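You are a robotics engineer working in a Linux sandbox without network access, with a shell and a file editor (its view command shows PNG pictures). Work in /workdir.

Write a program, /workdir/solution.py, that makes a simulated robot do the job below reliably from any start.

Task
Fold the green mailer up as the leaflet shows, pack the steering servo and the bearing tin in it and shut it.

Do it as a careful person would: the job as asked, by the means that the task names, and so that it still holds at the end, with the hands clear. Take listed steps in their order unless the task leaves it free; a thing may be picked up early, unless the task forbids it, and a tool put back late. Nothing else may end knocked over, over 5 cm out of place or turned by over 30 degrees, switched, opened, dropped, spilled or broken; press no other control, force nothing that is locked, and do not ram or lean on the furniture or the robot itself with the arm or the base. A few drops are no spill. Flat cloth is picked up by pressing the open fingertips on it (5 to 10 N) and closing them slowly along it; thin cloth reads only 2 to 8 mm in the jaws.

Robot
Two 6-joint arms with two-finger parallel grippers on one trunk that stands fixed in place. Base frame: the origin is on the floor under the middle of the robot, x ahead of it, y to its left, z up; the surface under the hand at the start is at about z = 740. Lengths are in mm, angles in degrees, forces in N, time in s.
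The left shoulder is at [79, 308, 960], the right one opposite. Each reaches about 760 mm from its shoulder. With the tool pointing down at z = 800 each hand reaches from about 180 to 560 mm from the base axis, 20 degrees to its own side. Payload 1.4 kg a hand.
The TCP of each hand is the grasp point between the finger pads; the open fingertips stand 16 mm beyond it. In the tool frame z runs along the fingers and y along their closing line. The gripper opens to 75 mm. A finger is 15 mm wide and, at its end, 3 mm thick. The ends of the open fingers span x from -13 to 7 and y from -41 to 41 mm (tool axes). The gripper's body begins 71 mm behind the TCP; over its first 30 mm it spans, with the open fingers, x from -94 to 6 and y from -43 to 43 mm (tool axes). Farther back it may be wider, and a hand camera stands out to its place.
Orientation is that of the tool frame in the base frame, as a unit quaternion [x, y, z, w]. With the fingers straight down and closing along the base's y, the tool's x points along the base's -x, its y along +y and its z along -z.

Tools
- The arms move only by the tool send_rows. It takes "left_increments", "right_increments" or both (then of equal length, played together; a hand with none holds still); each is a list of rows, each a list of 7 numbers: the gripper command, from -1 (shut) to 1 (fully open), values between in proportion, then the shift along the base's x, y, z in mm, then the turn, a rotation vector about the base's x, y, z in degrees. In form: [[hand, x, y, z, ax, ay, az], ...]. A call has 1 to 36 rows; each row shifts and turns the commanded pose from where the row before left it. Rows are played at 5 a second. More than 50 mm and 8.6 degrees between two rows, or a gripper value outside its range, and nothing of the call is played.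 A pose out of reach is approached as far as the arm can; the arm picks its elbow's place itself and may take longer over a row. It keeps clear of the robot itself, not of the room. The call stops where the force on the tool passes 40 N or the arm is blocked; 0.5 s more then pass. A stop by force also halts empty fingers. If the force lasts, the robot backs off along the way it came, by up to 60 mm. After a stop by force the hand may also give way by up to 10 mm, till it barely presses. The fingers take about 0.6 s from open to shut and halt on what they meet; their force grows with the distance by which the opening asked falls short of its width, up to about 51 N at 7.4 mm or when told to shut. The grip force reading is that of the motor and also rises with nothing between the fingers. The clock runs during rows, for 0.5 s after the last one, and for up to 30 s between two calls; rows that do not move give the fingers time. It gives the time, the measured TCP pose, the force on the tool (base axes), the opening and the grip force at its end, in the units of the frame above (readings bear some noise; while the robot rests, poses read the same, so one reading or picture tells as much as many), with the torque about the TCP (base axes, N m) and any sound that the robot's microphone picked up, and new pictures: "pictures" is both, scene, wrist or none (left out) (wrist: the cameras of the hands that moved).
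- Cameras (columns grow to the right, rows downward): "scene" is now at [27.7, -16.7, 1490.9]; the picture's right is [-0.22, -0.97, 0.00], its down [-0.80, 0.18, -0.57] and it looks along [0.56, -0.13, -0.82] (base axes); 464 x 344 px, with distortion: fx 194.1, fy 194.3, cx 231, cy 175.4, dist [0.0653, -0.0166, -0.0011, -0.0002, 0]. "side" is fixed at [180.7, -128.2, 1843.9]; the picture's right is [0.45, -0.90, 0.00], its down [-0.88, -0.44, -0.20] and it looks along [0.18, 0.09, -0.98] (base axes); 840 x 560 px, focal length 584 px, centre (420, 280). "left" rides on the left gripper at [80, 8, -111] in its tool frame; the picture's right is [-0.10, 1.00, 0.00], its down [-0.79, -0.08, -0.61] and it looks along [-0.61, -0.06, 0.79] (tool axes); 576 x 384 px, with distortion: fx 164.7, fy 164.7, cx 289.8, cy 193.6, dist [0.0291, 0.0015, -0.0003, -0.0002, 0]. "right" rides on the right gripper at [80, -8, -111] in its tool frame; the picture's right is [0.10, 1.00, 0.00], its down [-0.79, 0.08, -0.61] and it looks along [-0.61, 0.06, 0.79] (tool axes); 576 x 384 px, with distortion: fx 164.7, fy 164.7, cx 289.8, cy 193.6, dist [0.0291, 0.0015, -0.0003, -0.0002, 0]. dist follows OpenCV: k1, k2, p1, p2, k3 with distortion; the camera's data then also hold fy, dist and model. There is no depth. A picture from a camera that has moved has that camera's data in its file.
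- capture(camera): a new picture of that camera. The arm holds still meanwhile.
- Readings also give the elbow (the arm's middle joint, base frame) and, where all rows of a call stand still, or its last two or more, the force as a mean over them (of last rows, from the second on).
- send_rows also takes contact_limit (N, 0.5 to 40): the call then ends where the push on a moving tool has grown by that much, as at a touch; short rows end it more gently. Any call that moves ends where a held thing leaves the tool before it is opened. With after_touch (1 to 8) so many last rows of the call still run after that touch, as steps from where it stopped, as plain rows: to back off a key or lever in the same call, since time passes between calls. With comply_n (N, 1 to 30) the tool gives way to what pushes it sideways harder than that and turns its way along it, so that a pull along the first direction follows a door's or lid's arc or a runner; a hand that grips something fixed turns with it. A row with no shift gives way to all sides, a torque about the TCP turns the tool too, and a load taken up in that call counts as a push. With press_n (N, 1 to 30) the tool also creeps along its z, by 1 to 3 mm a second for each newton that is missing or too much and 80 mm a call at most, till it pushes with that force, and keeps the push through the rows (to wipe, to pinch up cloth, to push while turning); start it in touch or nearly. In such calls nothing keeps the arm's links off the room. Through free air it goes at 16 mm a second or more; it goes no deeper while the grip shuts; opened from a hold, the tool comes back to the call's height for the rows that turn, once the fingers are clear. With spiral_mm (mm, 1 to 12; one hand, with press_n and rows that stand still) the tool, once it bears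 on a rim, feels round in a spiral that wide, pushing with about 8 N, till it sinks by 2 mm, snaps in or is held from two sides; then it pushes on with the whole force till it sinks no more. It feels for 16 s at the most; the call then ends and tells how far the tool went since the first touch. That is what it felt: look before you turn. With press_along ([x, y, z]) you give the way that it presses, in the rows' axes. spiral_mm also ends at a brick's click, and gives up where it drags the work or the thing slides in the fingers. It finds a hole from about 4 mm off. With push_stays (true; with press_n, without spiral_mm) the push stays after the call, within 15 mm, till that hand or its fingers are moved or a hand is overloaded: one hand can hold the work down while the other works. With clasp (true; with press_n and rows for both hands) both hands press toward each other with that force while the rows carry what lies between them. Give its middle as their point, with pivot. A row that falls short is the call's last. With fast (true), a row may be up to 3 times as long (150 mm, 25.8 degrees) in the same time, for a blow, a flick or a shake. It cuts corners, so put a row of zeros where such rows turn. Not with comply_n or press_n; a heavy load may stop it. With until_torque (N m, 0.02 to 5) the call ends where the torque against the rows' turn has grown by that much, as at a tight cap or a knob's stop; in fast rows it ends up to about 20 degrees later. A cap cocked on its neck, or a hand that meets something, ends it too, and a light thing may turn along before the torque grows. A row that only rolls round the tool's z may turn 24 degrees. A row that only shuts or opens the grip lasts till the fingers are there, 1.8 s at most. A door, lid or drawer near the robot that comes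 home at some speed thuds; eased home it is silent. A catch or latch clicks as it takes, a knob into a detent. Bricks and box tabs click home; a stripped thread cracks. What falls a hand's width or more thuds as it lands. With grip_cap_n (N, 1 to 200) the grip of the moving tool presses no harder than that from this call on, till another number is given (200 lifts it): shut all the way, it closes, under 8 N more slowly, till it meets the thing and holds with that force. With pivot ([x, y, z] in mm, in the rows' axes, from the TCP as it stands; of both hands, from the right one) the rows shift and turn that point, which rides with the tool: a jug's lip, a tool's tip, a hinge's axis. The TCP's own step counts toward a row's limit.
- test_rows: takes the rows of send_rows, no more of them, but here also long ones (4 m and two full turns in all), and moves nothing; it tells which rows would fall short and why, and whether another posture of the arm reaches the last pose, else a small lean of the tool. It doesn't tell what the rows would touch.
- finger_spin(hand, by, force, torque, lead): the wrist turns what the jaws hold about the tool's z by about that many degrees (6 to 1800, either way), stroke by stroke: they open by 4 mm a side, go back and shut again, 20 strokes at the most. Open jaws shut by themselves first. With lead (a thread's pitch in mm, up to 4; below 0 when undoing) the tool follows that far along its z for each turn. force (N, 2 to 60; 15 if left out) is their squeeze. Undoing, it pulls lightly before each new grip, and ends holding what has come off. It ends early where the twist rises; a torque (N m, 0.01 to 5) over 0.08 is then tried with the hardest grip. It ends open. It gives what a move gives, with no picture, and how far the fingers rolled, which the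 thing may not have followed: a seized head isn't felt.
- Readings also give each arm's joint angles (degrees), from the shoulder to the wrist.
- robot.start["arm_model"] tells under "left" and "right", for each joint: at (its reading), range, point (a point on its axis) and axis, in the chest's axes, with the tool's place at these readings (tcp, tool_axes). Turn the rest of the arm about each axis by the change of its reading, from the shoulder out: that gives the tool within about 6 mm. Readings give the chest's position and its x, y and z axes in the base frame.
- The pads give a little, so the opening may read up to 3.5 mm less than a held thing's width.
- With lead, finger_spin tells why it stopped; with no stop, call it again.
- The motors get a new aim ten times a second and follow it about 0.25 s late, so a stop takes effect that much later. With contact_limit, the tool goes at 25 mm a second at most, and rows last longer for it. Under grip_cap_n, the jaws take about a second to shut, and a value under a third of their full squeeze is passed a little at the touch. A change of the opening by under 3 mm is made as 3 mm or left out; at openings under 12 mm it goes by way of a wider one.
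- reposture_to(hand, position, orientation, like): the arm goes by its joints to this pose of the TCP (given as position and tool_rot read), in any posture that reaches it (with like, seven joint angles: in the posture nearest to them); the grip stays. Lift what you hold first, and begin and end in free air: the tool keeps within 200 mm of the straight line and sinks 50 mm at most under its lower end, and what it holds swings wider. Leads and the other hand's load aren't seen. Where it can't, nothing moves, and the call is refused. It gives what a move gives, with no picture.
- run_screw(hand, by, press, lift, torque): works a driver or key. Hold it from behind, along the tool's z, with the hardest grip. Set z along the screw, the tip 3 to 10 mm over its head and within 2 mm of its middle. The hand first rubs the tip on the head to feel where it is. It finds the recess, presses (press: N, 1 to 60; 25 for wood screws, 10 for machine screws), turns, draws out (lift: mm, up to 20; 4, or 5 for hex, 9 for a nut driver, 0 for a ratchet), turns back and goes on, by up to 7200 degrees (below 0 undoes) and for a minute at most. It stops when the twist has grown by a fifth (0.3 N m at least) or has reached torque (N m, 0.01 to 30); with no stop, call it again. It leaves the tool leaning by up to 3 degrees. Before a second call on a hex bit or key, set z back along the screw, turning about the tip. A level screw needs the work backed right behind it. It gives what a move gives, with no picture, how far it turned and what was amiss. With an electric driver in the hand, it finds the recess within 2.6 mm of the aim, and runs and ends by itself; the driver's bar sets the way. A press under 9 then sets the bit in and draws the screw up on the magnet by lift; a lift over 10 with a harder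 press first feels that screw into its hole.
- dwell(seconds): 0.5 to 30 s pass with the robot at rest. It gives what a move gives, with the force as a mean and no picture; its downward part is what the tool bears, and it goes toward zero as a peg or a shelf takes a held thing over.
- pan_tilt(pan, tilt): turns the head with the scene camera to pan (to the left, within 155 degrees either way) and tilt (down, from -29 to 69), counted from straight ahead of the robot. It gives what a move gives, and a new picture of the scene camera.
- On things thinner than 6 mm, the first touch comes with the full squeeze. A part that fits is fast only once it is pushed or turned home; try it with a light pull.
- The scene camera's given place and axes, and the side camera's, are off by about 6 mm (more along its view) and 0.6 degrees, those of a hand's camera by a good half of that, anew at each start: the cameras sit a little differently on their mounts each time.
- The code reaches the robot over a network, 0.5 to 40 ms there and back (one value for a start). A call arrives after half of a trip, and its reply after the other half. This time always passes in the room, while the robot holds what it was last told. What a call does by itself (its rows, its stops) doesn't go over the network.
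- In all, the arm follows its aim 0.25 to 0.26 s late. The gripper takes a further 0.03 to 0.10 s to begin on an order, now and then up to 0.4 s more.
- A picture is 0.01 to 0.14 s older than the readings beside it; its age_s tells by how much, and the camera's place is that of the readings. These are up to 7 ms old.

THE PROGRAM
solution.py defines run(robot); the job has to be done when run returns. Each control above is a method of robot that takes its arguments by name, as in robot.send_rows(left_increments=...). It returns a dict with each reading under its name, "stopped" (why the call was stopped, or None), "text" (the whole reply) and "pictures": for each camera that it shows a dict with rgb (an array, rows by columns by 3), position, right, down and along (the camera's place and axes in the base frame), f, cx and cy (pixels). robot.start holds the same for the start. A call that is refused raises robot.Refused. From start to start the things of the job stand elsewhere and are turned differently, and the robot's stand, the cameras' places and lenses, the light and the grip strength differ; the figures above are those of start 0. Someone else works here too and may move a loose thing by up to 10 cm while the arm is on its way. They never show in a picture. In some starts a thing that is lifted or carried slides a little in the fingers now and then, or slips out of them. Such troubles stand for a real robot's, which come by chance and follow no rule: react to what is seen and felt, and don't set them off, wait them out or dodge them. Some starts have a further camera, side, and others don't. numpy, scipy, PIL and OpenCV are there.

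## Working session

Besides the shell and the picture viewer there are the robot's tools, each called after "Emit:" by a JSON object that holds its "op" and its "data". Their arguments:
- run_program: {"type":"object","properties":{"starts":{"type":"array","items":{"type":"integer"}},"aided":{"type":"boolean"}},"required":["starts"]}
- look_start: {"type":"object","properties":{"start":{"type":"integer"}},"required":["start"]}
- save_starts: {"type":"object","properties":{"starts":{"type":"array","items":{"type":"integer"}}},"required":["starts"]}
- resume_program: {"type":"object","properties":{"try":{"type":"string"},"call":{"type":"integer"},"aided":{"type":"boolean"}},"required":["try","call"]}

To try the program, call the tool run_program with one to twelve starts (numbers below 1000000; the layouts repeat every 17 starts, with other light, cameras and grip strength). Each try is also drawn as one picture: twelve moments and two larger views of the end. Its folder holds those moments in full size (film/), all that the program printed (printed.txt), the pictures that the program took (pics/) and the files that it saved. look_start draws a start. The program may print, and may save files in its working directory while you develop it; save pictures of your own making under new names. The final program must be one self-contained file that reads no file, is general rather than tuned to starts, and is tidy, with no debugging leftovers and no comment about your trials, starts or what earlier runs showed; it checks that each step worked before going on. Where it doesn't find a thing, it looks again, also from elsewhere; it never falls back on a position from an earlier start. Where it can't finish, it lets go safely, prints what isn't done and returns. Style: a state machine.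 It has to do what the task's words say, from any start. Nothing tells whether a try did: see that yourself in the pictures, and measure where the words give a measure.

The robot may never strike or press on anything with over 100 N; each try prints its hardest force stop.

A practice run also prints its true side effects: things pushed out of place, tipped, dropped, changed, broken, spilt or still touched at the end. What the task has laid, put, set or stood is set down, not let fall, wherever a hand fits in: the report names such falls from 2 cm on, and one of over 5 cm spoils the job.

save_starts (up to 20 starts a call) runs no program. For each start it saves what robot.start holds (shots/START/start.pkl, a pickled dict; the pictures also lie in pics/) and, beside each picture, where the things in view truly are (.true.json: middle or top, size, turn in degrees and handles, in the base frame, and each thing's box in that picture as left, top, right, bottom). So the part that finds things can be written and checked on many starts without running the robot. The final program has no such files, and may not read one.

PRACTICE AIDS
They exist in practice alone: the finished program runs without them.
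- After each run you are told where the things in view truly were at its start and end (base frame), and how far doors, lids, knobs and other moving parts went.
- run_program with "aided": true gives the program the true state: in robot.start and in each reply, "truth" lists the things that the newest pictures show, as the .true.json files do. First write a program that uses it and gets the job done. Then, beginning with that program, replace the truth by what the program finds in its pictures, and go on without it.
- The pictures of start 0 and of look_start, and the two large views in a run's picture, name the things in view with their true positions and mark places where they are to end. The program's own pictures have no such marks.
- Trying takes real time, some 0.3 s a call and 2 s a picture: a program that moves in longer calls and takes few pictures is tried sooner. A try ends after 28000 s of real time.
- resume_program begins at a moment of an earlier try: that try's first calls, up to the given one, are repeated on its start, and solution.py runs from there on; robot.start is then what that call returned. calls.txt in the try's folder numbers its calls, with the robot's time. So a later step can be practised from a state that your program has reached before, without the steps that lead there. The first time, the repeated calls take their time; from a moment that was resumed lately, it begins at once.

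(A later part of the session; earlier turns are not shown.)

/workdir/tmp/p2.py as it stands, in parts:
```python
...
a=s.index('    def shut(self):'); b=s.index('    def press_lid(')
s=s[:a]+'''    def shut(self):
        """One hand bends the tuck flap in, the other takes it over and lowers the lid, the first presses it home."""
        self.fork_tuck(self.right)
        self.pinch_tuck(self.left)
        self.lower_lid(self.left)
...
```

```bash
cd /workdir && cat src/e_rig.py; cat dev/mk.py; cat dev/harness.py
```

```text
# ------------------------------------------------------------------ moving

class Trouble(Exception):
    """A step went wrong; the hands have to get clear and the scene be looked at anew."""


def load(force, lever=(0, 0, 0)):
    """Force and moment about TIP of a force that the hand exerts at lever from TIP."""
    return np.concatenate([force, np.cross(lever, force)])


class Way(NamedTuple):
    """A waypoint of TIP. What is left out stays as it was; push is the force, or load, that the hand is to exert."""
    tip: object = None
    tool: object = None
    opening: object = None
    push: object = None
    rows: object = None


class Hand(Arm):
    """An arm with what it was last told. Commands lead the aim by the joints' friction and by the push."""

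    def __init__(self, hand, start):
        super().__init__(hand, start)
        self.side, self.mark = (1, "L") if hand == "left" else (-1, "R")
        self.usual_lead = np.zeros(6)
        self.opening = start[hand + "_gripper_width"]
        self.read(start)
        self.halt(start)
        self.drop_aim()

    def halt(self, reply):
        """Takes the pose that is read for the one commanded, as the robot does after a stop."""
        self.sent = self.read_pose(reply)

    def drop_aim(self):
        """Gives up the way that was planned, and aims at where the hand is."""
        self.heading, self.lead, self.push = np.zeros(6), np.zeros(6), np.zeros(6)
        self.aim = self.motors.copy()

    def read(self, reply):
        tip, tool = self.read_pose(reply)
        self.motors = self.unchain(tip[None], tool[None])[0][0]
        self.width = reply[self.hand + "_gripper_width"]

    @property
    def angles(self):
        """The joints' angles beyond the motors' play and flex."""
        return self.motors - BACKLASH * self.heading - FLEX * self.torques(self.motors[None], self.push[None])[0]

    def now(self):
        return [part[0] for part in self.pose(self.angles[None])]

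    def aimed(self):
        return [part[0] for part in self.pose(self.aim[None])]

    def miss(self):
        """How far the fingertips are from their aim."""
        return self.now()[0] - self.aimed()[0]

    def reaches(self, ways, room=2):
        return self.solve([w.tip for w in ways], [w.tool for w in ways])[1].min() > room

    def eased(self, tip, tool, opening=None):
        """A waypoint in free air, moved off the stand and the wall, and turned as far as the arm needs to reach it."""
        camera, wrist = tip + tool @ CAMERA, tip + tool @ WRIST
        tip = tip + max(0, STAND + 55 - camera[0]) * (camera[2] < STAND_TOP + 75) * EX
        tip = tip - max(0, max(self.side * camera[1], self.side * wrist[1]) + 40 - SIDE) * self.side * EY
        reach = (tip - self.points[0]) * vec(1, 1, 0)
        to_easiest = to_rotvec(frame(unit(reach) * norm(reach / 620) ** 2 - EZ, -reach) @ tool.T)
        tools = [turn(np.cross(reach, EZ), angle) @ tool for angle in range(0, 25, 4)]
        tools += [from_rotvec(share * to_easiest) @ tool for share in np.linspace(0.1, 1, 10)]
        room = self.solve([tip] * len(tools), tools)[1]
        return Way(tip, tools[np.minimum(room, 7).argmax()], opening)

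    def trace(self, ways, pace, swing):
        """Joint angles, opening and push for each row of a way through these waypoints.

        Where a joint would come to its end, the fingers lean a little away from the shoulder."""
        (tip, tool), opening, push, steps = self.aimed(), self.opening, self.push, []
        for way in ways:
            shift = np.zeros(3) if way.tip is None else way.tip - tip
            twist = np.zeros(3) if way.tool is None else to_rotvec(way.tool @ tool.T)
            widen = 0 if way.opening is None else way.opening - opening
            press = np.zeros(6) if way.push is None else np.pad(way.push, (0, 6 - len(way.push))) - push
            needed = max(norm(shift) / pace, norm(twist) / swing, abs(widen) / 25, norm(press[:3]) / 5)
            rows = way.rows or int(needed) + 1
            for share in np.arange(1, rows + 1) / rows:
                steps.append((tip + share * shift, from_rotvec(share * twist) @ tool,
                              opening + share * widen, push + share * press))
            tip, tool, opening, push = steps[-1]
        tips, tools, openings, pushes = map(np.array, zip(*steps))
        q, room = self.solve(tips, tools)
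        for _ in range(6):
            tight = room < 1
            if tight.any():
                tools[tight] = [turn(np.cross(tip - self.points[0], EZ), 2) for tip in tips[tight]] @ tools[tight]
                q[tight], room[tight] = self.solve(tips[tight], tools[tight])
        if room.min() < 0:
            raise Trouble(f"the {self.hand} hand can't reach {tips[room.argmin()].round()}")
        travel = np.diff([self.aim, *q], axis=0)
        splits = abs(travel).max(1).astype(int) // JOINT_PACE + 1
        q = self.aim + np.repeat(travel / splits[:, None], splits, 0).cumsum(0)
        return q, np.repeat(openings, splits), np.repeat(pushes, splits, 0)

    def command(self, q, openings, pushes):
        """The poses to command for the joints to go along q."""
        leads = []
        for target in q:
            travel = target - self.aim
            self.heading = np.clip(self.heading + travel / 0.2, -1, 1)
            self.lead = self.usual_lead + (self.lead - self.usual_lead) * np.exp(-abs(travel) / 3)
            self.aim = target
            leads.append(self.lead + (DEADBAND + BACKLASH) * self.heading)
        commanded = q + leads + (SOFTNESS + FLEX) * self.torques(q, pushes)
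        commanded = np.clip(commanded, self.limits[:, 0] + 0.7, self.limits[:, 1] - 0.7)
        self.opening, self.push = openings[-1], pushes[-1]
        return list(zip(*self.chain(commanded)[:2], openings))

    def rows(self, poses):
        """Rows for send_rows that lead through these commanded poses."""
        rows = []
        for tip, tool, opening in poses:
            shift = tip - self.sent[0] - (tool - self.sent[1]) @ TIP
            rows.append([np.clip(opening / 37.5 - 1, -1, 1), *shift, *to_rotvec(tool @ self.sent[1].T)])
            self.sent = tip, tool
        return rows

    def take_back(self, rows):
        """Undoes the last rows that were made for it, since the robot hasn't played them."""
        for row in rows[::-1]:
            tip, tool = self.sent
            before = from_rotvec(-row[4:]) @ tool
            self.sent = tip - row[1:4] + (before - tool) @ TIP, before

    def mend(self):
        """Changes the leads so that each joint makes up what it lacks of its aim."""
        lack = self.aim - self.angles
        lacking = abs(lack) > JITTER
        self.usual_lead += 0.15 * lack * (abs(self.heading) > 0.9)
        self.lead += lack * np.where(np.sign(lack) * self.heading > 0.9, 1, 0.7) * lacking
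        self.heading = np.where(lacking, np.sign(lack), self.heading)


class Rig:
    """Both hands, the cameras and the microphone."""

    def __init__(self, robot):
        self.robot = robot
        self.hands = [Hand(name, robot.start) for name in HANDS]
        self.scene_camera, self.heard = None, ""

    def take(self, reply):
        """Notes a reply's readings and sounds. A stop is trouble."""
        self.heard += str(reply.get("heard", ""))
        for hand in self.hands:
            hand.read(reply)
        if reply["stopped"]:
            for hand in self.hands:
                hand.halt(reply)
            self.abandon(reply["stopped"])

    def abandon(self, reason):
        for hand in self.hands:
            hand.drop_aim()
        raise Trouble(reason)

    def move(self, paths, pace=30, swing=7, **options):
        """Takes each hand of paths through its waypoints, at so many millimetres and degrees a row."""
        traces = {hand: hand.trace(ways, pace, swing) for hand, ways in paths.items()}
        count = max(len(q) for q, _, _ in traces.values())
        self.play({hand: hand.command(*[np.concatenate([part, part[[-1] * (count - len(part))]]) for part in trace])
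                   for hand, trace in traces.items()}, **options)

    def play(self, plans, **options):
        """Sends commanded poses, and goes on after a call that has ended early for a harmless reason.

        Card that gives way in the jaws ends a call as a lost load does, and so does a row that falls a little short."""
        rows = np.array([hand.rows(poses) for hand, poses in plans.items()])
        splits = np.maximum(norm(rows[..., 1:4], axis=2) / 49, norm(rows[..., 4:], axis=2) / 8.4).max(0).astype(int) + 1
        rows[..., 1:] /= splits[:, None]
        rows, sources = np.repeat(rows, splits, 1), np.repeat(np.arange(len(splits)), splits)
        for first in range(0, len(sources), 36):
            parts = {hand.hand + "_increments": part[first:first + 36].tolist() for hand, part in zip(plans, rows)}
            reply = self.robot.send_rows(**parts, **options)
            if "left the tool" in (reply["stopped"] or ""):
                row = re.search(r"row (\d+)", reply["stopped"])
                played = sources[min(first + int(row[1]) - 1, len(sources) - 1)] if row else -1
                self.hold_again(reply, plans)
                return self.play({hand: poses[played:] for hand, poses in plans.items()}, **options)
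            self.take(reply)
            if any("out of reach" in key for key in reply):
                played = sources[first + self.fall_short(reply, dict(zip(plans, rows[:, first:])))] + 1
                if played < len(splits):
                    self.play({hand: poses[played:] for hand, poses in plans.items()}, **options)
                return

    def hold_again(self, reply, moving):
        """After a harmless stop, has a hand that is at rest take up its push again."""
        resting = {hand: [(*hand.sent, hand.opening)] * 2 for hand in self.hands if hand not in moving}
        self.take({**reply, "stopped": None})
        for hand in self.hands:
            hand.halt(reply)
        if resting:
            self.play(resting)

    def fall_short(self, reply, rows):
        """Notes how far each hand's rows were played, when one fell short. Gives that row's index."""
        notes = {hand: note for hand in rows for key, note in reply.items() if f"{hand.hand} hand out of reach" in key}
        figures = {hand: re.search(r"row (\d+):.* ([\d.]+) mm.* ([\d.]+) deg", note) for hand, note in notes.items()}
        last = min(int(found[1]) for found in figures.values()) - 1
        lacks = {hand: float(found[2]) + 3 * float(found[3]) for hand, found in figures.items()}
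        for hand, own in rows.items():
            length = norm(own[last, 1:4]) + 3 * norm(own[last, 4:])
            hand.take_back([own[last] * min(lacks.get(hand, 0) / max(length, 0.1), 1), *own[last + 1:]])
        if max(lacks.values()) > 18:
            self.abandon(notes[max(lacks, key=lacks.get)])
        return last

    def agree(self):
        """Tells the robot outright the poses that the hands are taken to be commanded to."""
        for hand in self.hands:
            tip, tool = hand.sent
            with suppress(self.robot.Refused):
                self.take(self.robot.reposture_to(hand=hand.hand, position=(tip - tool @ TIP).tolist(),
                                                  orientation=Rotation.from_matrix(tool).as_quat().tolist(),
                                                  like=np.insert(hand.motors, 2, 0).tolist()))

    def settle(self, hands, within=1.5):
        """Brings hands that are in free air right onto their aims."""
        self.move({hand: [Way(rows=1)] for hand in hands})
        for _ in range(4):
            misses = {hand: norm(hand.miss()) for hand in hands}
            off = [hand for hand in hands if misses[hand] > within]
            if max(misses.values()) > 15:
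                raise Trouble("something is in the way")
            if not off:
                return
            for hand in off:
                hand.mend()
            self.move({hand: [Way(rows=2)] for hand in off})

    def wait(self, seconds):
        self.take(self.robot.dwell(seconds=seconds))

    def look(self, hand):
        """A view of a hand's camera, placed by the calibrated arm."""
        view = View(self.robot.capture(camera=hand.hand)["pictures"][hand.hand])
        view.position, view.axes = [part[0] for part in hand.camera(hand.angles[None])]
        return view

    def survey(self):
        """A view of the scene camera, placed as calibrated once it is."""
        view = View(self.robot.capture(camera="scene")["pictures"]["scene"])
        if self.scene_camera:
            view.position, view.axes, decoys = self.scene_camera
            view.ignore(decoys)
        return view

    def aim_head(self, pan, tilt):
        self.scene_camera = None
        self.take(self.robot.pan_tilt(pan=pan, tilt=tilt))


def calibrate(hands, sightings, mailer):
    """Fits the arms' errors and the blank's place to sightings: hand, joint angles, view and covariance.

    Each sighting's camera was fitted to the blank as it lies in mailer. Gives the blank and the typical miss."""
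    size = len(ERRORS_EXPECTED)
    slack = np.diag(vec(0.5, 0.5, 0.5, 0.1, 0.1, 0.1) ** 2)
    groups = []
    for hand in hands:
        own = [s for s in sightings if s[0] is hand]
        if own:
            groups.append((hand, np.array([s[1] for s in own]), mailer.to_own([s[2].position for s in own]),
                           mailer.axes.T @ np.array([s[2].axes for s in own]),
                           np.array([np.linalg.inv(np.linalg.cholesky(s[3] + slack)) for s in own])))

    def moved(x):
        return Mailer(mailer.origin + x[-4:-1] * vec(10, 10, 1), mailer.yaw + 1.5 * x[-1])

    def misses(x):
        blank, parts = moved(x), []
        for i, (hand, q, positions, axes, whiten) in enumerate(groups):
            hand.errors = ERRORS_EXPECTED + ERRORS_SPREAD * x[i * size:(i + 1) * size]
            position, rot = hand.camera(q)
            twist = to_rotvec(blank.axes @ axes @ rot.transpose(0, 2, 1))
            miss = np.hstack([blank.to_world(positions) - position, twist])
            parts.append((whiten @ miss[..., None]).ravel())
        return np.concatenate(parts + [x])

    x = least_squares(misses, np.zeros(len(groups) * size + 4), method="lm", xtol=1e-4).x
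    return moved(x), np.sqrt(np.mean(misses(x)[:-len(x)] ** 2))


def agreeing(hands, sightings, mailer):
    """The sightings without those, three at most, that spoil the fit of the rest."""
    for _ in range(3):
        options = [sightings] + [sightings[:i] + sightings[i + 1:] for i in range(len(sightings))]
        misses = [calibrate(hands, option, mailer)[1] for option in options]
        if min(misses) > 0.8 * misses[0]:
            break
        sightings = options[np.argmin(misses)]
    return sightings


"""mk.py [-r run.start:call ...] [-x 'python code' | -f file] | final : builds solution.py"""
import sys,glob,pickle,base64,re
a=sys.argv[1:]; files=sorted(glob.glob('/workdir/src/*.py'))
if a==['final']: open('/workdir/solution.py','w').write(''.join(open(f).read() for f in files)); sys.exit()
res={}; post=''
for x in a:
    m=re.fullmatch(r'(\d+)\.(\d+):(\d+)',x)
    if m:
        d='/workdir/runs/%03d_start%s'%(int(m[1]),m[2]); f=sorted(glob.glob(d+'/ck_%04d_*'%int(m[3])))[0]
        L=pickle.load(open(d+'/log.pkl','rb')); l=[l['r'] for l in L if l['n']<=int(m[3]) and 'left_position' in l['r']][-1]
        res[(l['time'],*l['left_position'],*l['right_position'])]=base64.b64encode(pickle.load(open(f,'rb')))
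if '-f' in a: post+=open(a[a.index('-f')+1]).read()
if '-x' in a: post+=a[a.index('-x')+1]+'\n'
open('/workdir/solution.py','w').write(''.join(open(f).read() for f in files if 'z_run' not in f)+'RES=%r\n'%res+open('/workdir/dev/harness.py').read()+post)
# ---- dev harness
import pickle,base64,zlib,traceback,sys,io,types
np.set_printoptions(precision=1,suppress=True,linewidth=170)
LOG=[]
def say(*a): LOG.append(' '.join(map(str,a)))
def fmt(v): return '('+','.join('%.0f'%x for x in v)+')'
class Tap:
    def __init__(s,robot):
        s.r=robot; s.start=robot.start; s.Refused=robot.Refused; s.n=0; s.log=[]; s.truth={}; s.gauge=None; s.obs=[]; s.eat(robot.start,'start',{})
    def eat(s,r,name,k):
        for x in r.get('truth') or []: s.truth[x['name']]=dict(x,n=s.n)
        st=[f for f in traceback.extract_stack() if f.name not in('f','eat','go','move','play','take','<listcomp>','run','dev_step','step','<module>') and 'solution' in f.filename]
        s.log.append(dict(n=s.n,name=name,at='>'.join(f.name for f in st[-3:]),r={a:b for a,b in r.items() if a not in('pictures','text','arm_model')},rows=len(k.get('left_increments') or k.get('right_increments') or [])))
    def __getattr__(s,name):
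        if name.startswith('__'): raise AttributeError(name)
        def f(**k):
            r=getattr(s.r,name)(**k); s.n+=1; s.eat(r,name,k)
            if r.get('heard'): say('    %d heard'%s.n,r['heard'])
            if r.get('stopped'): say('    %d'%s.n,s.log[-1]['at'],r['stopped'][8:80])
            return r
        return f
    def true_mailer(s):
        m=s.truth['green mailer']; o=Mailer([*m['centre'][:2],740],m['yaw'])
        for n,t in s.truth.items():
            if 'now' in t:
                w=n[13:].replace('wall top','top').replace(' wall','').replace('lid wing','wing').replace(' flap','').split()
                o.angles['_'.join(w[1:])+w[0][0].upper() if w[0] in('left','right') else w[0]]=t['now']
        return o
class _U(pickle.Unpickler):
    def find_class(s,mod,name): return globals()[name] if mod=='sol' else super().find_class(mod,name)
def ab(c): return c.replace('front_ear','fe').replace('back_ear','be').replace('outer','o').replace('inner','i').replace('wing','w').replace('top','t')
def compare(job,tag=''):
    tap=job.rig.robot; m=job.mailer; last=tap.__dict__.setdefault('last',{})
    if 'green mailer' not in tap.truth: return say('   ',tag,fmt(m.origin),'%.0f'%m.yaw,' '.join('%s=%.0f'%(ab(c),a) for c,a in m.angles.items() if abs(a)>3))
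    t=tap.true_mailer()
    if tap.gauge is None: tap.gauge=(m.origin-t.origin,wrap(m.yaw-t.yaw),t.origin); say('    gauge',tap.gauge[0],'%.1f'%tap.gauge[1])
    e=m.origin-tap.gauge[0]-tap.gauge[2]-turn(EZ,tap.gauge[1])@(t.origin-tap.gauge[2]); out=''
    for c in CREASES:
        if abs(t.angles[c]-last.get(c,0))>2.5 or abs(m.angles[c]-t.angles[c])>(15 if 'ear' in c else 5): out+=' %s=%.0f(%+.0f)'%(ab(c),t.angles[c],m.angles[c]-t.angles[c]); last[c]=t.angles[c]
    tl=tap.truth['green mailer']['tilt']
    say('   ',tag,fmt(m.origin[:2]),'%.0f'%m.yaw,'e'+fmt(e[:2]),'%.1f'%(wrap(m.yaw-t.yaw)-tap.gauge[1]),('TILT%.0f'%tl if tl>1 else '')+out)
def rep(job,tag,*hands):
    tap=job.rig.robot; m=job.mailer; out=''; last=tap.__dict__.setdefault('last',{})
    for h in hands:
        tap.capture(camera=h.hand); tip,tool=h.now()
        out+=' %s%s e%s r%s F%s w%.0f'%(h.mark,fmt(m.to_own(tip)),fmt((tip-h.aimed()[0])@m.axes),fmt(to_rotvec(tool@h.aimed()[1].T)@m.axes),fmt(h.force@m.axes),h.width)
    t=tap.true_mailer()
    for c in CREASES:
        if abs(t.angles[c]-last.get(c,0))>1.5: out+=' %s=%.0f'%(ab(c),t.angles[c]); last[c]=t.angles[c]
    say('     ',tap.n,tag,out,fmt(t.origin[:2]),'%.0f'%t.yaw,'t%.0f'%tap.truth['green mailer']['tilt'])
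STOP=lambda job: False
TRACE=()
def install():
    mod=types.ModuleType('sol'); sys.modules['sol']=mod
    for c in (Job,Rig,Hand,Mailer,Way,Thing,Table): c.__module__='sol'; setattr(mod,c.__name__,c)
    obs,spot,conf,go=Bench.observe,Thing.spot,Bench.confirm,Bench.go
    survey,look=Rig.survey,Rig.look
    def noted(f,cam):
        def g(rig,*a):
            v=f(rig,*a); v.n=rig.robot.n; rig.robot.obs.append(('view',v.n,cam or a[0].hand,v.position,v.axes)); return v
        return g
    Rig.survey,Rig.look=noted(survey,'scene'),noted(look,None)
    global recognise
    rec=recognise
    def recognise(guess,views,*a):
        TAP.obs.append(('observe',TAP.n,len(views),[(g.origin,g.yaw,dict(g.angles)) for g in guess],dict(TAP.truth),TAP.gauge,a)); return rec(guess,views,*a)
    def observe(job,*hands):
        try: return obs(job,*hands)
        finally: compare(job)
    def confirm(job,hand):
        m=job.mailer; job.rig.robot.obs.append(('confirm',job.rig.robot.n+1,(m.origin,m.yaw,dict(m.angles)))); conf(job,hand)
    def spot_(th,view,around,span,*a):
        ok=spot(th,view,around,span,*a); t=TAP.truth.get(th.name)
        TAP.obs.append(('spot',view.n,th.name,around,span,t,TAP.gauge))
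        if span!=130 or not ok: say('    spot',view.n,th.name[:5],span,'%.2f'%th.match,fmt(th.place[:2]) if ok else None,('e'+fmt((th.place-t['centre']-(TAP.gauge or [0])[0])[:2])+' %.0f'%((th.yaw-t['yaw']+90)%180-90)*(not th.round)) if ok and t else '')
        return ok
    def go_(job,hand,*w,**o):
        go(job,hand,*w,**o); f=sys._getframe(1)
        if f.f_code.co_name in TRACE: rep(job,'%s:%d'%(f.f_code.co_name,f.f_lineno-f.f_code.co_firstlineno),hand)
    Bench.observe,Bench.confirm,Thing.spot,Bench.go=observe,confirm,spot_,go_
    command,read=Hand.command,Hand.read
    def command_(h,q,*a):
        out=command(h,q,*a); c=h.unchain(out[-1][0][None],out[-1][1][None])[0][0]
        TAP.obs.append(('cmd',TAP.n+1,h.hand,h.aim.copy(),c,h.heading.copy(),h.push.copy(),sys._getframe(3).f_code.co_name,len(q))); return out
    Hand.command=command_
    def read_(h,r): read(h,r); h.force=vec(*r[h.hand+'_wrist_force'])
    Hand.read=read_
Job.__getstate__=lambda job:{k:v for k,v in job.__dict__.items() if k!='troubles'}
def dev_step(job):
    tap=job.rig.robot; name=job.state[0]; job.rig.robot=None
    pickle.dump(zlib.compress(pickle.dumps((tap.n,tap.truth,tap.gauge,job))),open('ck_%04d_%s.pkl'%(tap.n,name),'wb')) if job.table else None; job.rig.robot=tap
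    if name!='inspect': say(tap.n,name,*[getattr(a,'hand',None) or getattr(a,'name',None) or '' for a in job.state[1:]])
    job.state=job.step(*job.state)
    if name=='learn' and job.table: say('    table',job.table.near,job.table.far); compare(job)
def run(robot):
    global TAP,print
    TAP=tap=Tap(robot); install(); real=print; print=lambda *a:say('  !!',tap.n,*a)
    try:
        if RES:
            tap.n,tap.truth,tap.gauge,job=_U(io.BytesIO(zlib.decompress(base64.b64decode(RES[min(RES,key=lambda k:norm(vec(*k)-vec(robot.start['time'],*robot.start['left_position'],*robot.start['right_position'])))])))).load(); job.rig.robot=tap; job.troubles=(Trouble,tap.Refused,ValueError); tap.log[0]['n']=tap.n; globals().get('patch',id)(job)
            tap.last=dict(tap.true_mailer().angles) if tap.truth else {}
        else: job=Job(tap)
        if 'experiment' in globals(): experiment(job)
        else:
            while job.state[0] not in('done','give_up') and not STOP(job): dev_step(job)
            if job.state[0] not in('done','give_up'): job.state,keep=('finished',)+job.state,job.state; job.state=keep; job.rig.robot=None; pickle.dump(zlib.compress(pickle.dumps((tap.n,tap.truth,tap.gauge,job))),open('ck_%04d_end.pkl'%tap.n,'wb'))
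            else: job.finish()
            say(tap.n,'END',job.state[:2] if job.state[0]=='give_up' else job.state[0])
    except Exception: say(traceback.format_exc())
    finally:
        pickle.dump(tap.log,open('log.pkl','wb')); pickle.dump(tap.obs,open('obs.pkl','wb')); open('log.txt','w').write('\n'.join(LOG)+'\n'); real(LOG[-1][-300:])
```

```bash
cd /workdir && ls runs/113_start5012/pics | tail -80 | tr '\n' ' '; awk '$1>=470' runs/113_start5012/calls.txt | awk '{printf "%s:%s:%s ", $1,$2,substr($4,1,3)}'
```

```text
635_scene.json 635_scene.png 636_left.json 636_left.png 637_right.json 637_right.png 639_right.json 639_right.png 666_scene.json 666_scene.png 667_left.json 667_left.png 668_right.json 668_right.png 670_left.json 670_left.png 685_scene.json 685_scene.png 686_left.json 686_left.png 687_right.json 687_right.png 689_right.json 689_right.png 704_scene.json 704_scene.png 705_left.json 705_left.png 706_right.json 706_right.png 708_right.json 708_right.png 729_scene.json 729_scene.png 731_scene.json 731_scene.png 732_left.json 732_left.png 733_right.json 733_right.png 735_left.json 735_left.png 747_scene.json 747_scene.png 748_left.json 748_left.png 749_right.json 749_right.png 751_right.json 751_right.png 766_scene.json 766_scene.png 767_left.json 767_left.png 768_right.json 768_right.png 770_right.json 770_right.png 797_scene.json 797_scene.png 798_left.json 798_left.png 799_right.json 799_right.png 801_left.json 801_left.png 812_scene.json 812_scene.png 813_left.json 813_left.png 814_right.json 814_right.png 816_right.json 816_right.png 832_scene.json 832_scene.png 833_left.json 833_left.png 834_right.json 834_right.png 470:1025.3:sen 471:1026.3:sen 472:1026.3:cap 473:1029.0:sen 474:1032.9:sen 475:1035.9:sen 476:1037.2:sen 477:1037.3:cap 478:1041.9:sen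 479:1042.7:sen 480:1044.2:sen 481:1045.7:sen 482:1047.0:sen 483:1049.4:sen 484:1052.0:sen 485:1052.1:cap 486:1052.1:cap 487:1052.2:cap 488:1056.5:sen 489:1057.6:sen 490:1058.4:sen 491:1059.3:sen 492:1060.3:sen 493:1061.2:sen 494:1062.2:sen 495:1062.2:cap 496:1064.5:sen 497:1067.6:sen 498:1070.8:sen 499:1072.3:sen 500:1072.4:cap 501:1077.0:sen 502:1077.7:sen 503:1079.3:sen 504:1080.9:sen 505:1082.2:sen 506:1084.6:sen 507:1088.0:sen 508:1088.0:cap 509:1088.1:cap 510:1088.1:cap 511:1093.1:sen 512:1093.2:cap 513:1095.0:sen 514:1095.8:sen 515:1096.7:sen 516:1097.7:sen 517:1098.6:sen 518:1101.8:sen 519:1102.9:sen 520:1106.5:sen 521:1110.4:sen 522:1115.5:sen 523:1122.0:dwe 524:1124.4:sen 525:1126.7:sen 526:1131.8:sen 527:1131.8:cap 528:1131.8:cap 529:1131.9:cap 530:1135.8:sen 531:1135.8:cap 532:1138.3:sen 533:1139.0:sen 534:1140.6:sen 535:1142.2:sen 536:1143.8:sen 537:1145.3:sen 538:1146.9:sen 539:1148.5:sen 540:1152.9:sen 541:1154.9:sen 542:1155.7:sen 543:1156.6:sen 544:1158.6:sen 545:1161.4:sen 546:1164.0:sen 547:1166.6:sen 548:1169.2:sen 549:1171.4:sen 550:1174.0:sen 551:1176.4:sen 552:1182.9:sen 553:1183.6:rep 554:1184.4:rep 555:1184.4:cap 556:1188.7:sen 557:1188.7:cap 558:1188.8:cap 559:1188.8:cap 560:1195.7:sen 561:1195.8:cap 562:1197.6:sen 563:1198.4:sen 564:1199.3:sen 565:1200.4:sen 566:1201.3:sen 567:1204.7:sen 568:1207.2:sen 569:1208.0:sen 570:1210.3:sen 571:1216.0:sen 572:1216.0:cap 573:1216.0:cap 574:1216.1:cap 575:1220.7:sen 576:1220.8:cap 577:1222.6:sen 578:1223.3:sen 579:1224.3:sen 580:1225.2:sen 581:1228.4:sen 582:1229.6:sen 583:1233.5:sen 584:1235.5:sen 585:1239.1:sen 586:1242.3:sen 587:1245.2:sen 588:1246.2:sen 589:1247.1:sen 590:1265.7:dwe 591:1268.2:sen 592:1270.8:sen 593:1275.6:sen 594:1275.6:cap 595:1275.7:cap 596:1275.7:cap 597:1280.3:sen 598:1280.3:cap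 599:1282.8:sen 600:1283.5:sen 601:1284.5:sen 602:1286.2:sen 603:1287.7:sen 604:1292.3:sen 605:1294.3:sen 606:1295.0:sen 607:1296.0:sen 608:1298.0:sen 609:1300.7:sen 610:1302.7:sen 611:1304.7:sen 612:1307.2:sen 613:1309.9:sen 614:1312.2:sen 615:1313.6:sen 616:1314.9:sen 617:1316.3:sen 618:1318.8:sen 619:1321.6:sen 620:1324.6:sen 621:1340.1:dwe 622:1342.5:sen 623:1347.3:sen 624:1347.4:cap 625:1347.4:cap 626:1347.5:cap 627:1354.0:sen 628:1354.0:cap 629:1355.9:sen 630:1356.6:sen 631:1357.6:sen 632:1358.5:sen 633:1359.5:sen 634:1360.4:sen 635:1364.5:sen 636:1367.5:sen 637:1368.2:sen 638:1369.2:sen 639:1370.1:sen 640:1371.1:sen 641:1373.6:sen 642:1379.3:sen 643:1379.3:cap 644:1379.4:cap 645:1379.4:cap 646:1384.1:sen 647:1384.2:cap 648:1386.0:sen 649:1386.8:sen 650:1387.7:sen 651:1391.1:sen 652:1392.3:sen 653:1396.3:sen 654:1398.2:sen 655:1401.8:sen 656:1405.0:sen 657:1408.0:sen 658:1426.5:dwe 659:1429.1:sen 660:1431.5:sen 661:1436.3:sen 662:1436.3:cap 663:1436.4:cap 664:1436.4:cap 665:1441.3:sen 666:1441.4:cap 667:1443.8:sen 668:1444.5:sen 669:1445.5:sen 670:1447.0:sen 671:1448.6:sen 672:1453.2:sen 673:1455.2:sen 674:1455.9:sen 675:1456.9:sen 676:1458.8:sen 677:1461.6:sen 678:1463.6:sen 679:1465.5:sen 680:1468.1:sen 681:1470.3:sen 682:1472.1:sen 683:1474.4:sen 684:1480.9:sen 685:1481.7:rep 686:1482.5:rep 687:1482.5:cap 688:1486.8:sen 689:1486.8:cap 690:1486.9:cap 691:1487.0:cap 692:1493.8:sen 693:1493.9:cap 694:1495.7:sen 695:1496.5:sen 696:1497.6:sen 697:1498.5:sen 698:1501.9:sen 699:1505.2:sen 700:1506.0:sen 701:1506.9:sen 702:1507.9:sen 703:1510.2:sen 704:1515.9:sen 705:1515.9:cap 706:1516.0:cap 707:1516.0:cap 708:1520.7:sen 709:1520.8:cap 710:1522.6:sen 711:1523.3:sen 712:1524.3:sen 713:1527.8:sen 714:1528.9:sen 715:1532.9:sen 716:1534.9:sen 717:1538.5:sen 718:1541.6:sen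 719:1545.1:sen 720:1563.7:dwe 721:1566.2:sen 722:1568.2:sen 723:1573.1:sen 724:1573.1:cap 725:1573.1:cap 726:1573.2:cap 727:1578.0:sen 728:1578.0:cap 729:1580.5:sen 730:1581.2:sen 731:1582.2:sen 732:1583.8:sen 733:1585.3:sen 734:1590.0:sen 735:1591.9:sen 736:1592.7:sen 737:1593.7:sen 738:1594.6:sen 739:1596.6:sen 740:1599.3:sen 741:1601.8:sen 742:1604.3:sen 743:1606.9:sen 744:1609.0:sen 745:1610.8:sen 746:1612.2:sen 747:1613.5:sen 748:1614.9:sen 749:1617.6:sen 750:1620.3:sen 751:1623.3:sen 752:1638.8:dwe 753:1641.2:sen 754:1646.0:sen 755:1646.1:cap 756:1646.1:cap 757:1646.2:cap 758:1650.2:sen 759:1650.3:cap 760:1652.1:sen 761:1652.8:sen 762:1654.6:sen 763:1658.8:sen 764:1660.7:sen 765:1666.5:sen 766:1679.0:dwe 767:1682.2:sen 768:1684.4:sen 769:1688.8:sen 770:1688.9:cap 771:1688.9:cap 772:1689.0:cap 773:1695.1:sen 774:1695.2:cap 775:1697.0:sen 776:1697.7:sen 777:1698.7:sen 778:1699.6:sen 779:1700.6:sen 780:1701.6:sen 781:1704.9:sen 782:1707.9:sen 783:1708.6:sen 784:1709.6:sen 785:1710.5:sen 786:1711.5:sen 787:1712.4:sen 788:1714.4:sen 789:1719.1:sen 790:1719.1:cap 791:1719.2:cap 792:1719.2:cap 793:1721.2:sen 794:1725.2:sen 
```

```bash
cd /workdir && cat > tmp/cs.py <<'E'
import sys,glob,cv2,numpy as np
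run,cam,lo,hi=sys.argv[1],sys.argv[2],int(sys.argv[3]),int(sys.argv[4]); x0,y0,x1,y1=map(int,sys.argv[5:9]); sc=float(sys.argv[9]); cols=int(sys.argv[10]); g=float(sys.argv[11]) if len(sys.argv)>11 else .7
fs=[f for f in sorted(glob.glob(f'/workdir/runs/{run}/pics/*_{cam}.png')) if lo<=int(f.split('/')[-1].split('_')[0])<=hi]
ims=[]
for f in fs:
    i=cv2.imread(f)[y0:y1,x0:x1]; i=cv2.resize(i,None,fx=sc,fy=sc,interpolation=cv2.INTER_CUBIC); i=(255*(i/255.)**g).astype('u1')
    cv2.putText(i,f.split('/')[-1][:-4],(3,14),0,.45,(0,255,255),1); ims.append(i)
while len(ims)%cols: ims.append(0*ims[0])
cv2.imwrite('/workdir/tmp/a.png',np.vstack([np.hstack(ims[i:i+cols]) for i in range(0,len(ims),cols)]))
E
python3 tmp/cs.py 113_start5012 scene 500 840 170 120 300 230 2.4 4 0.6
```

```text
(no output)
```

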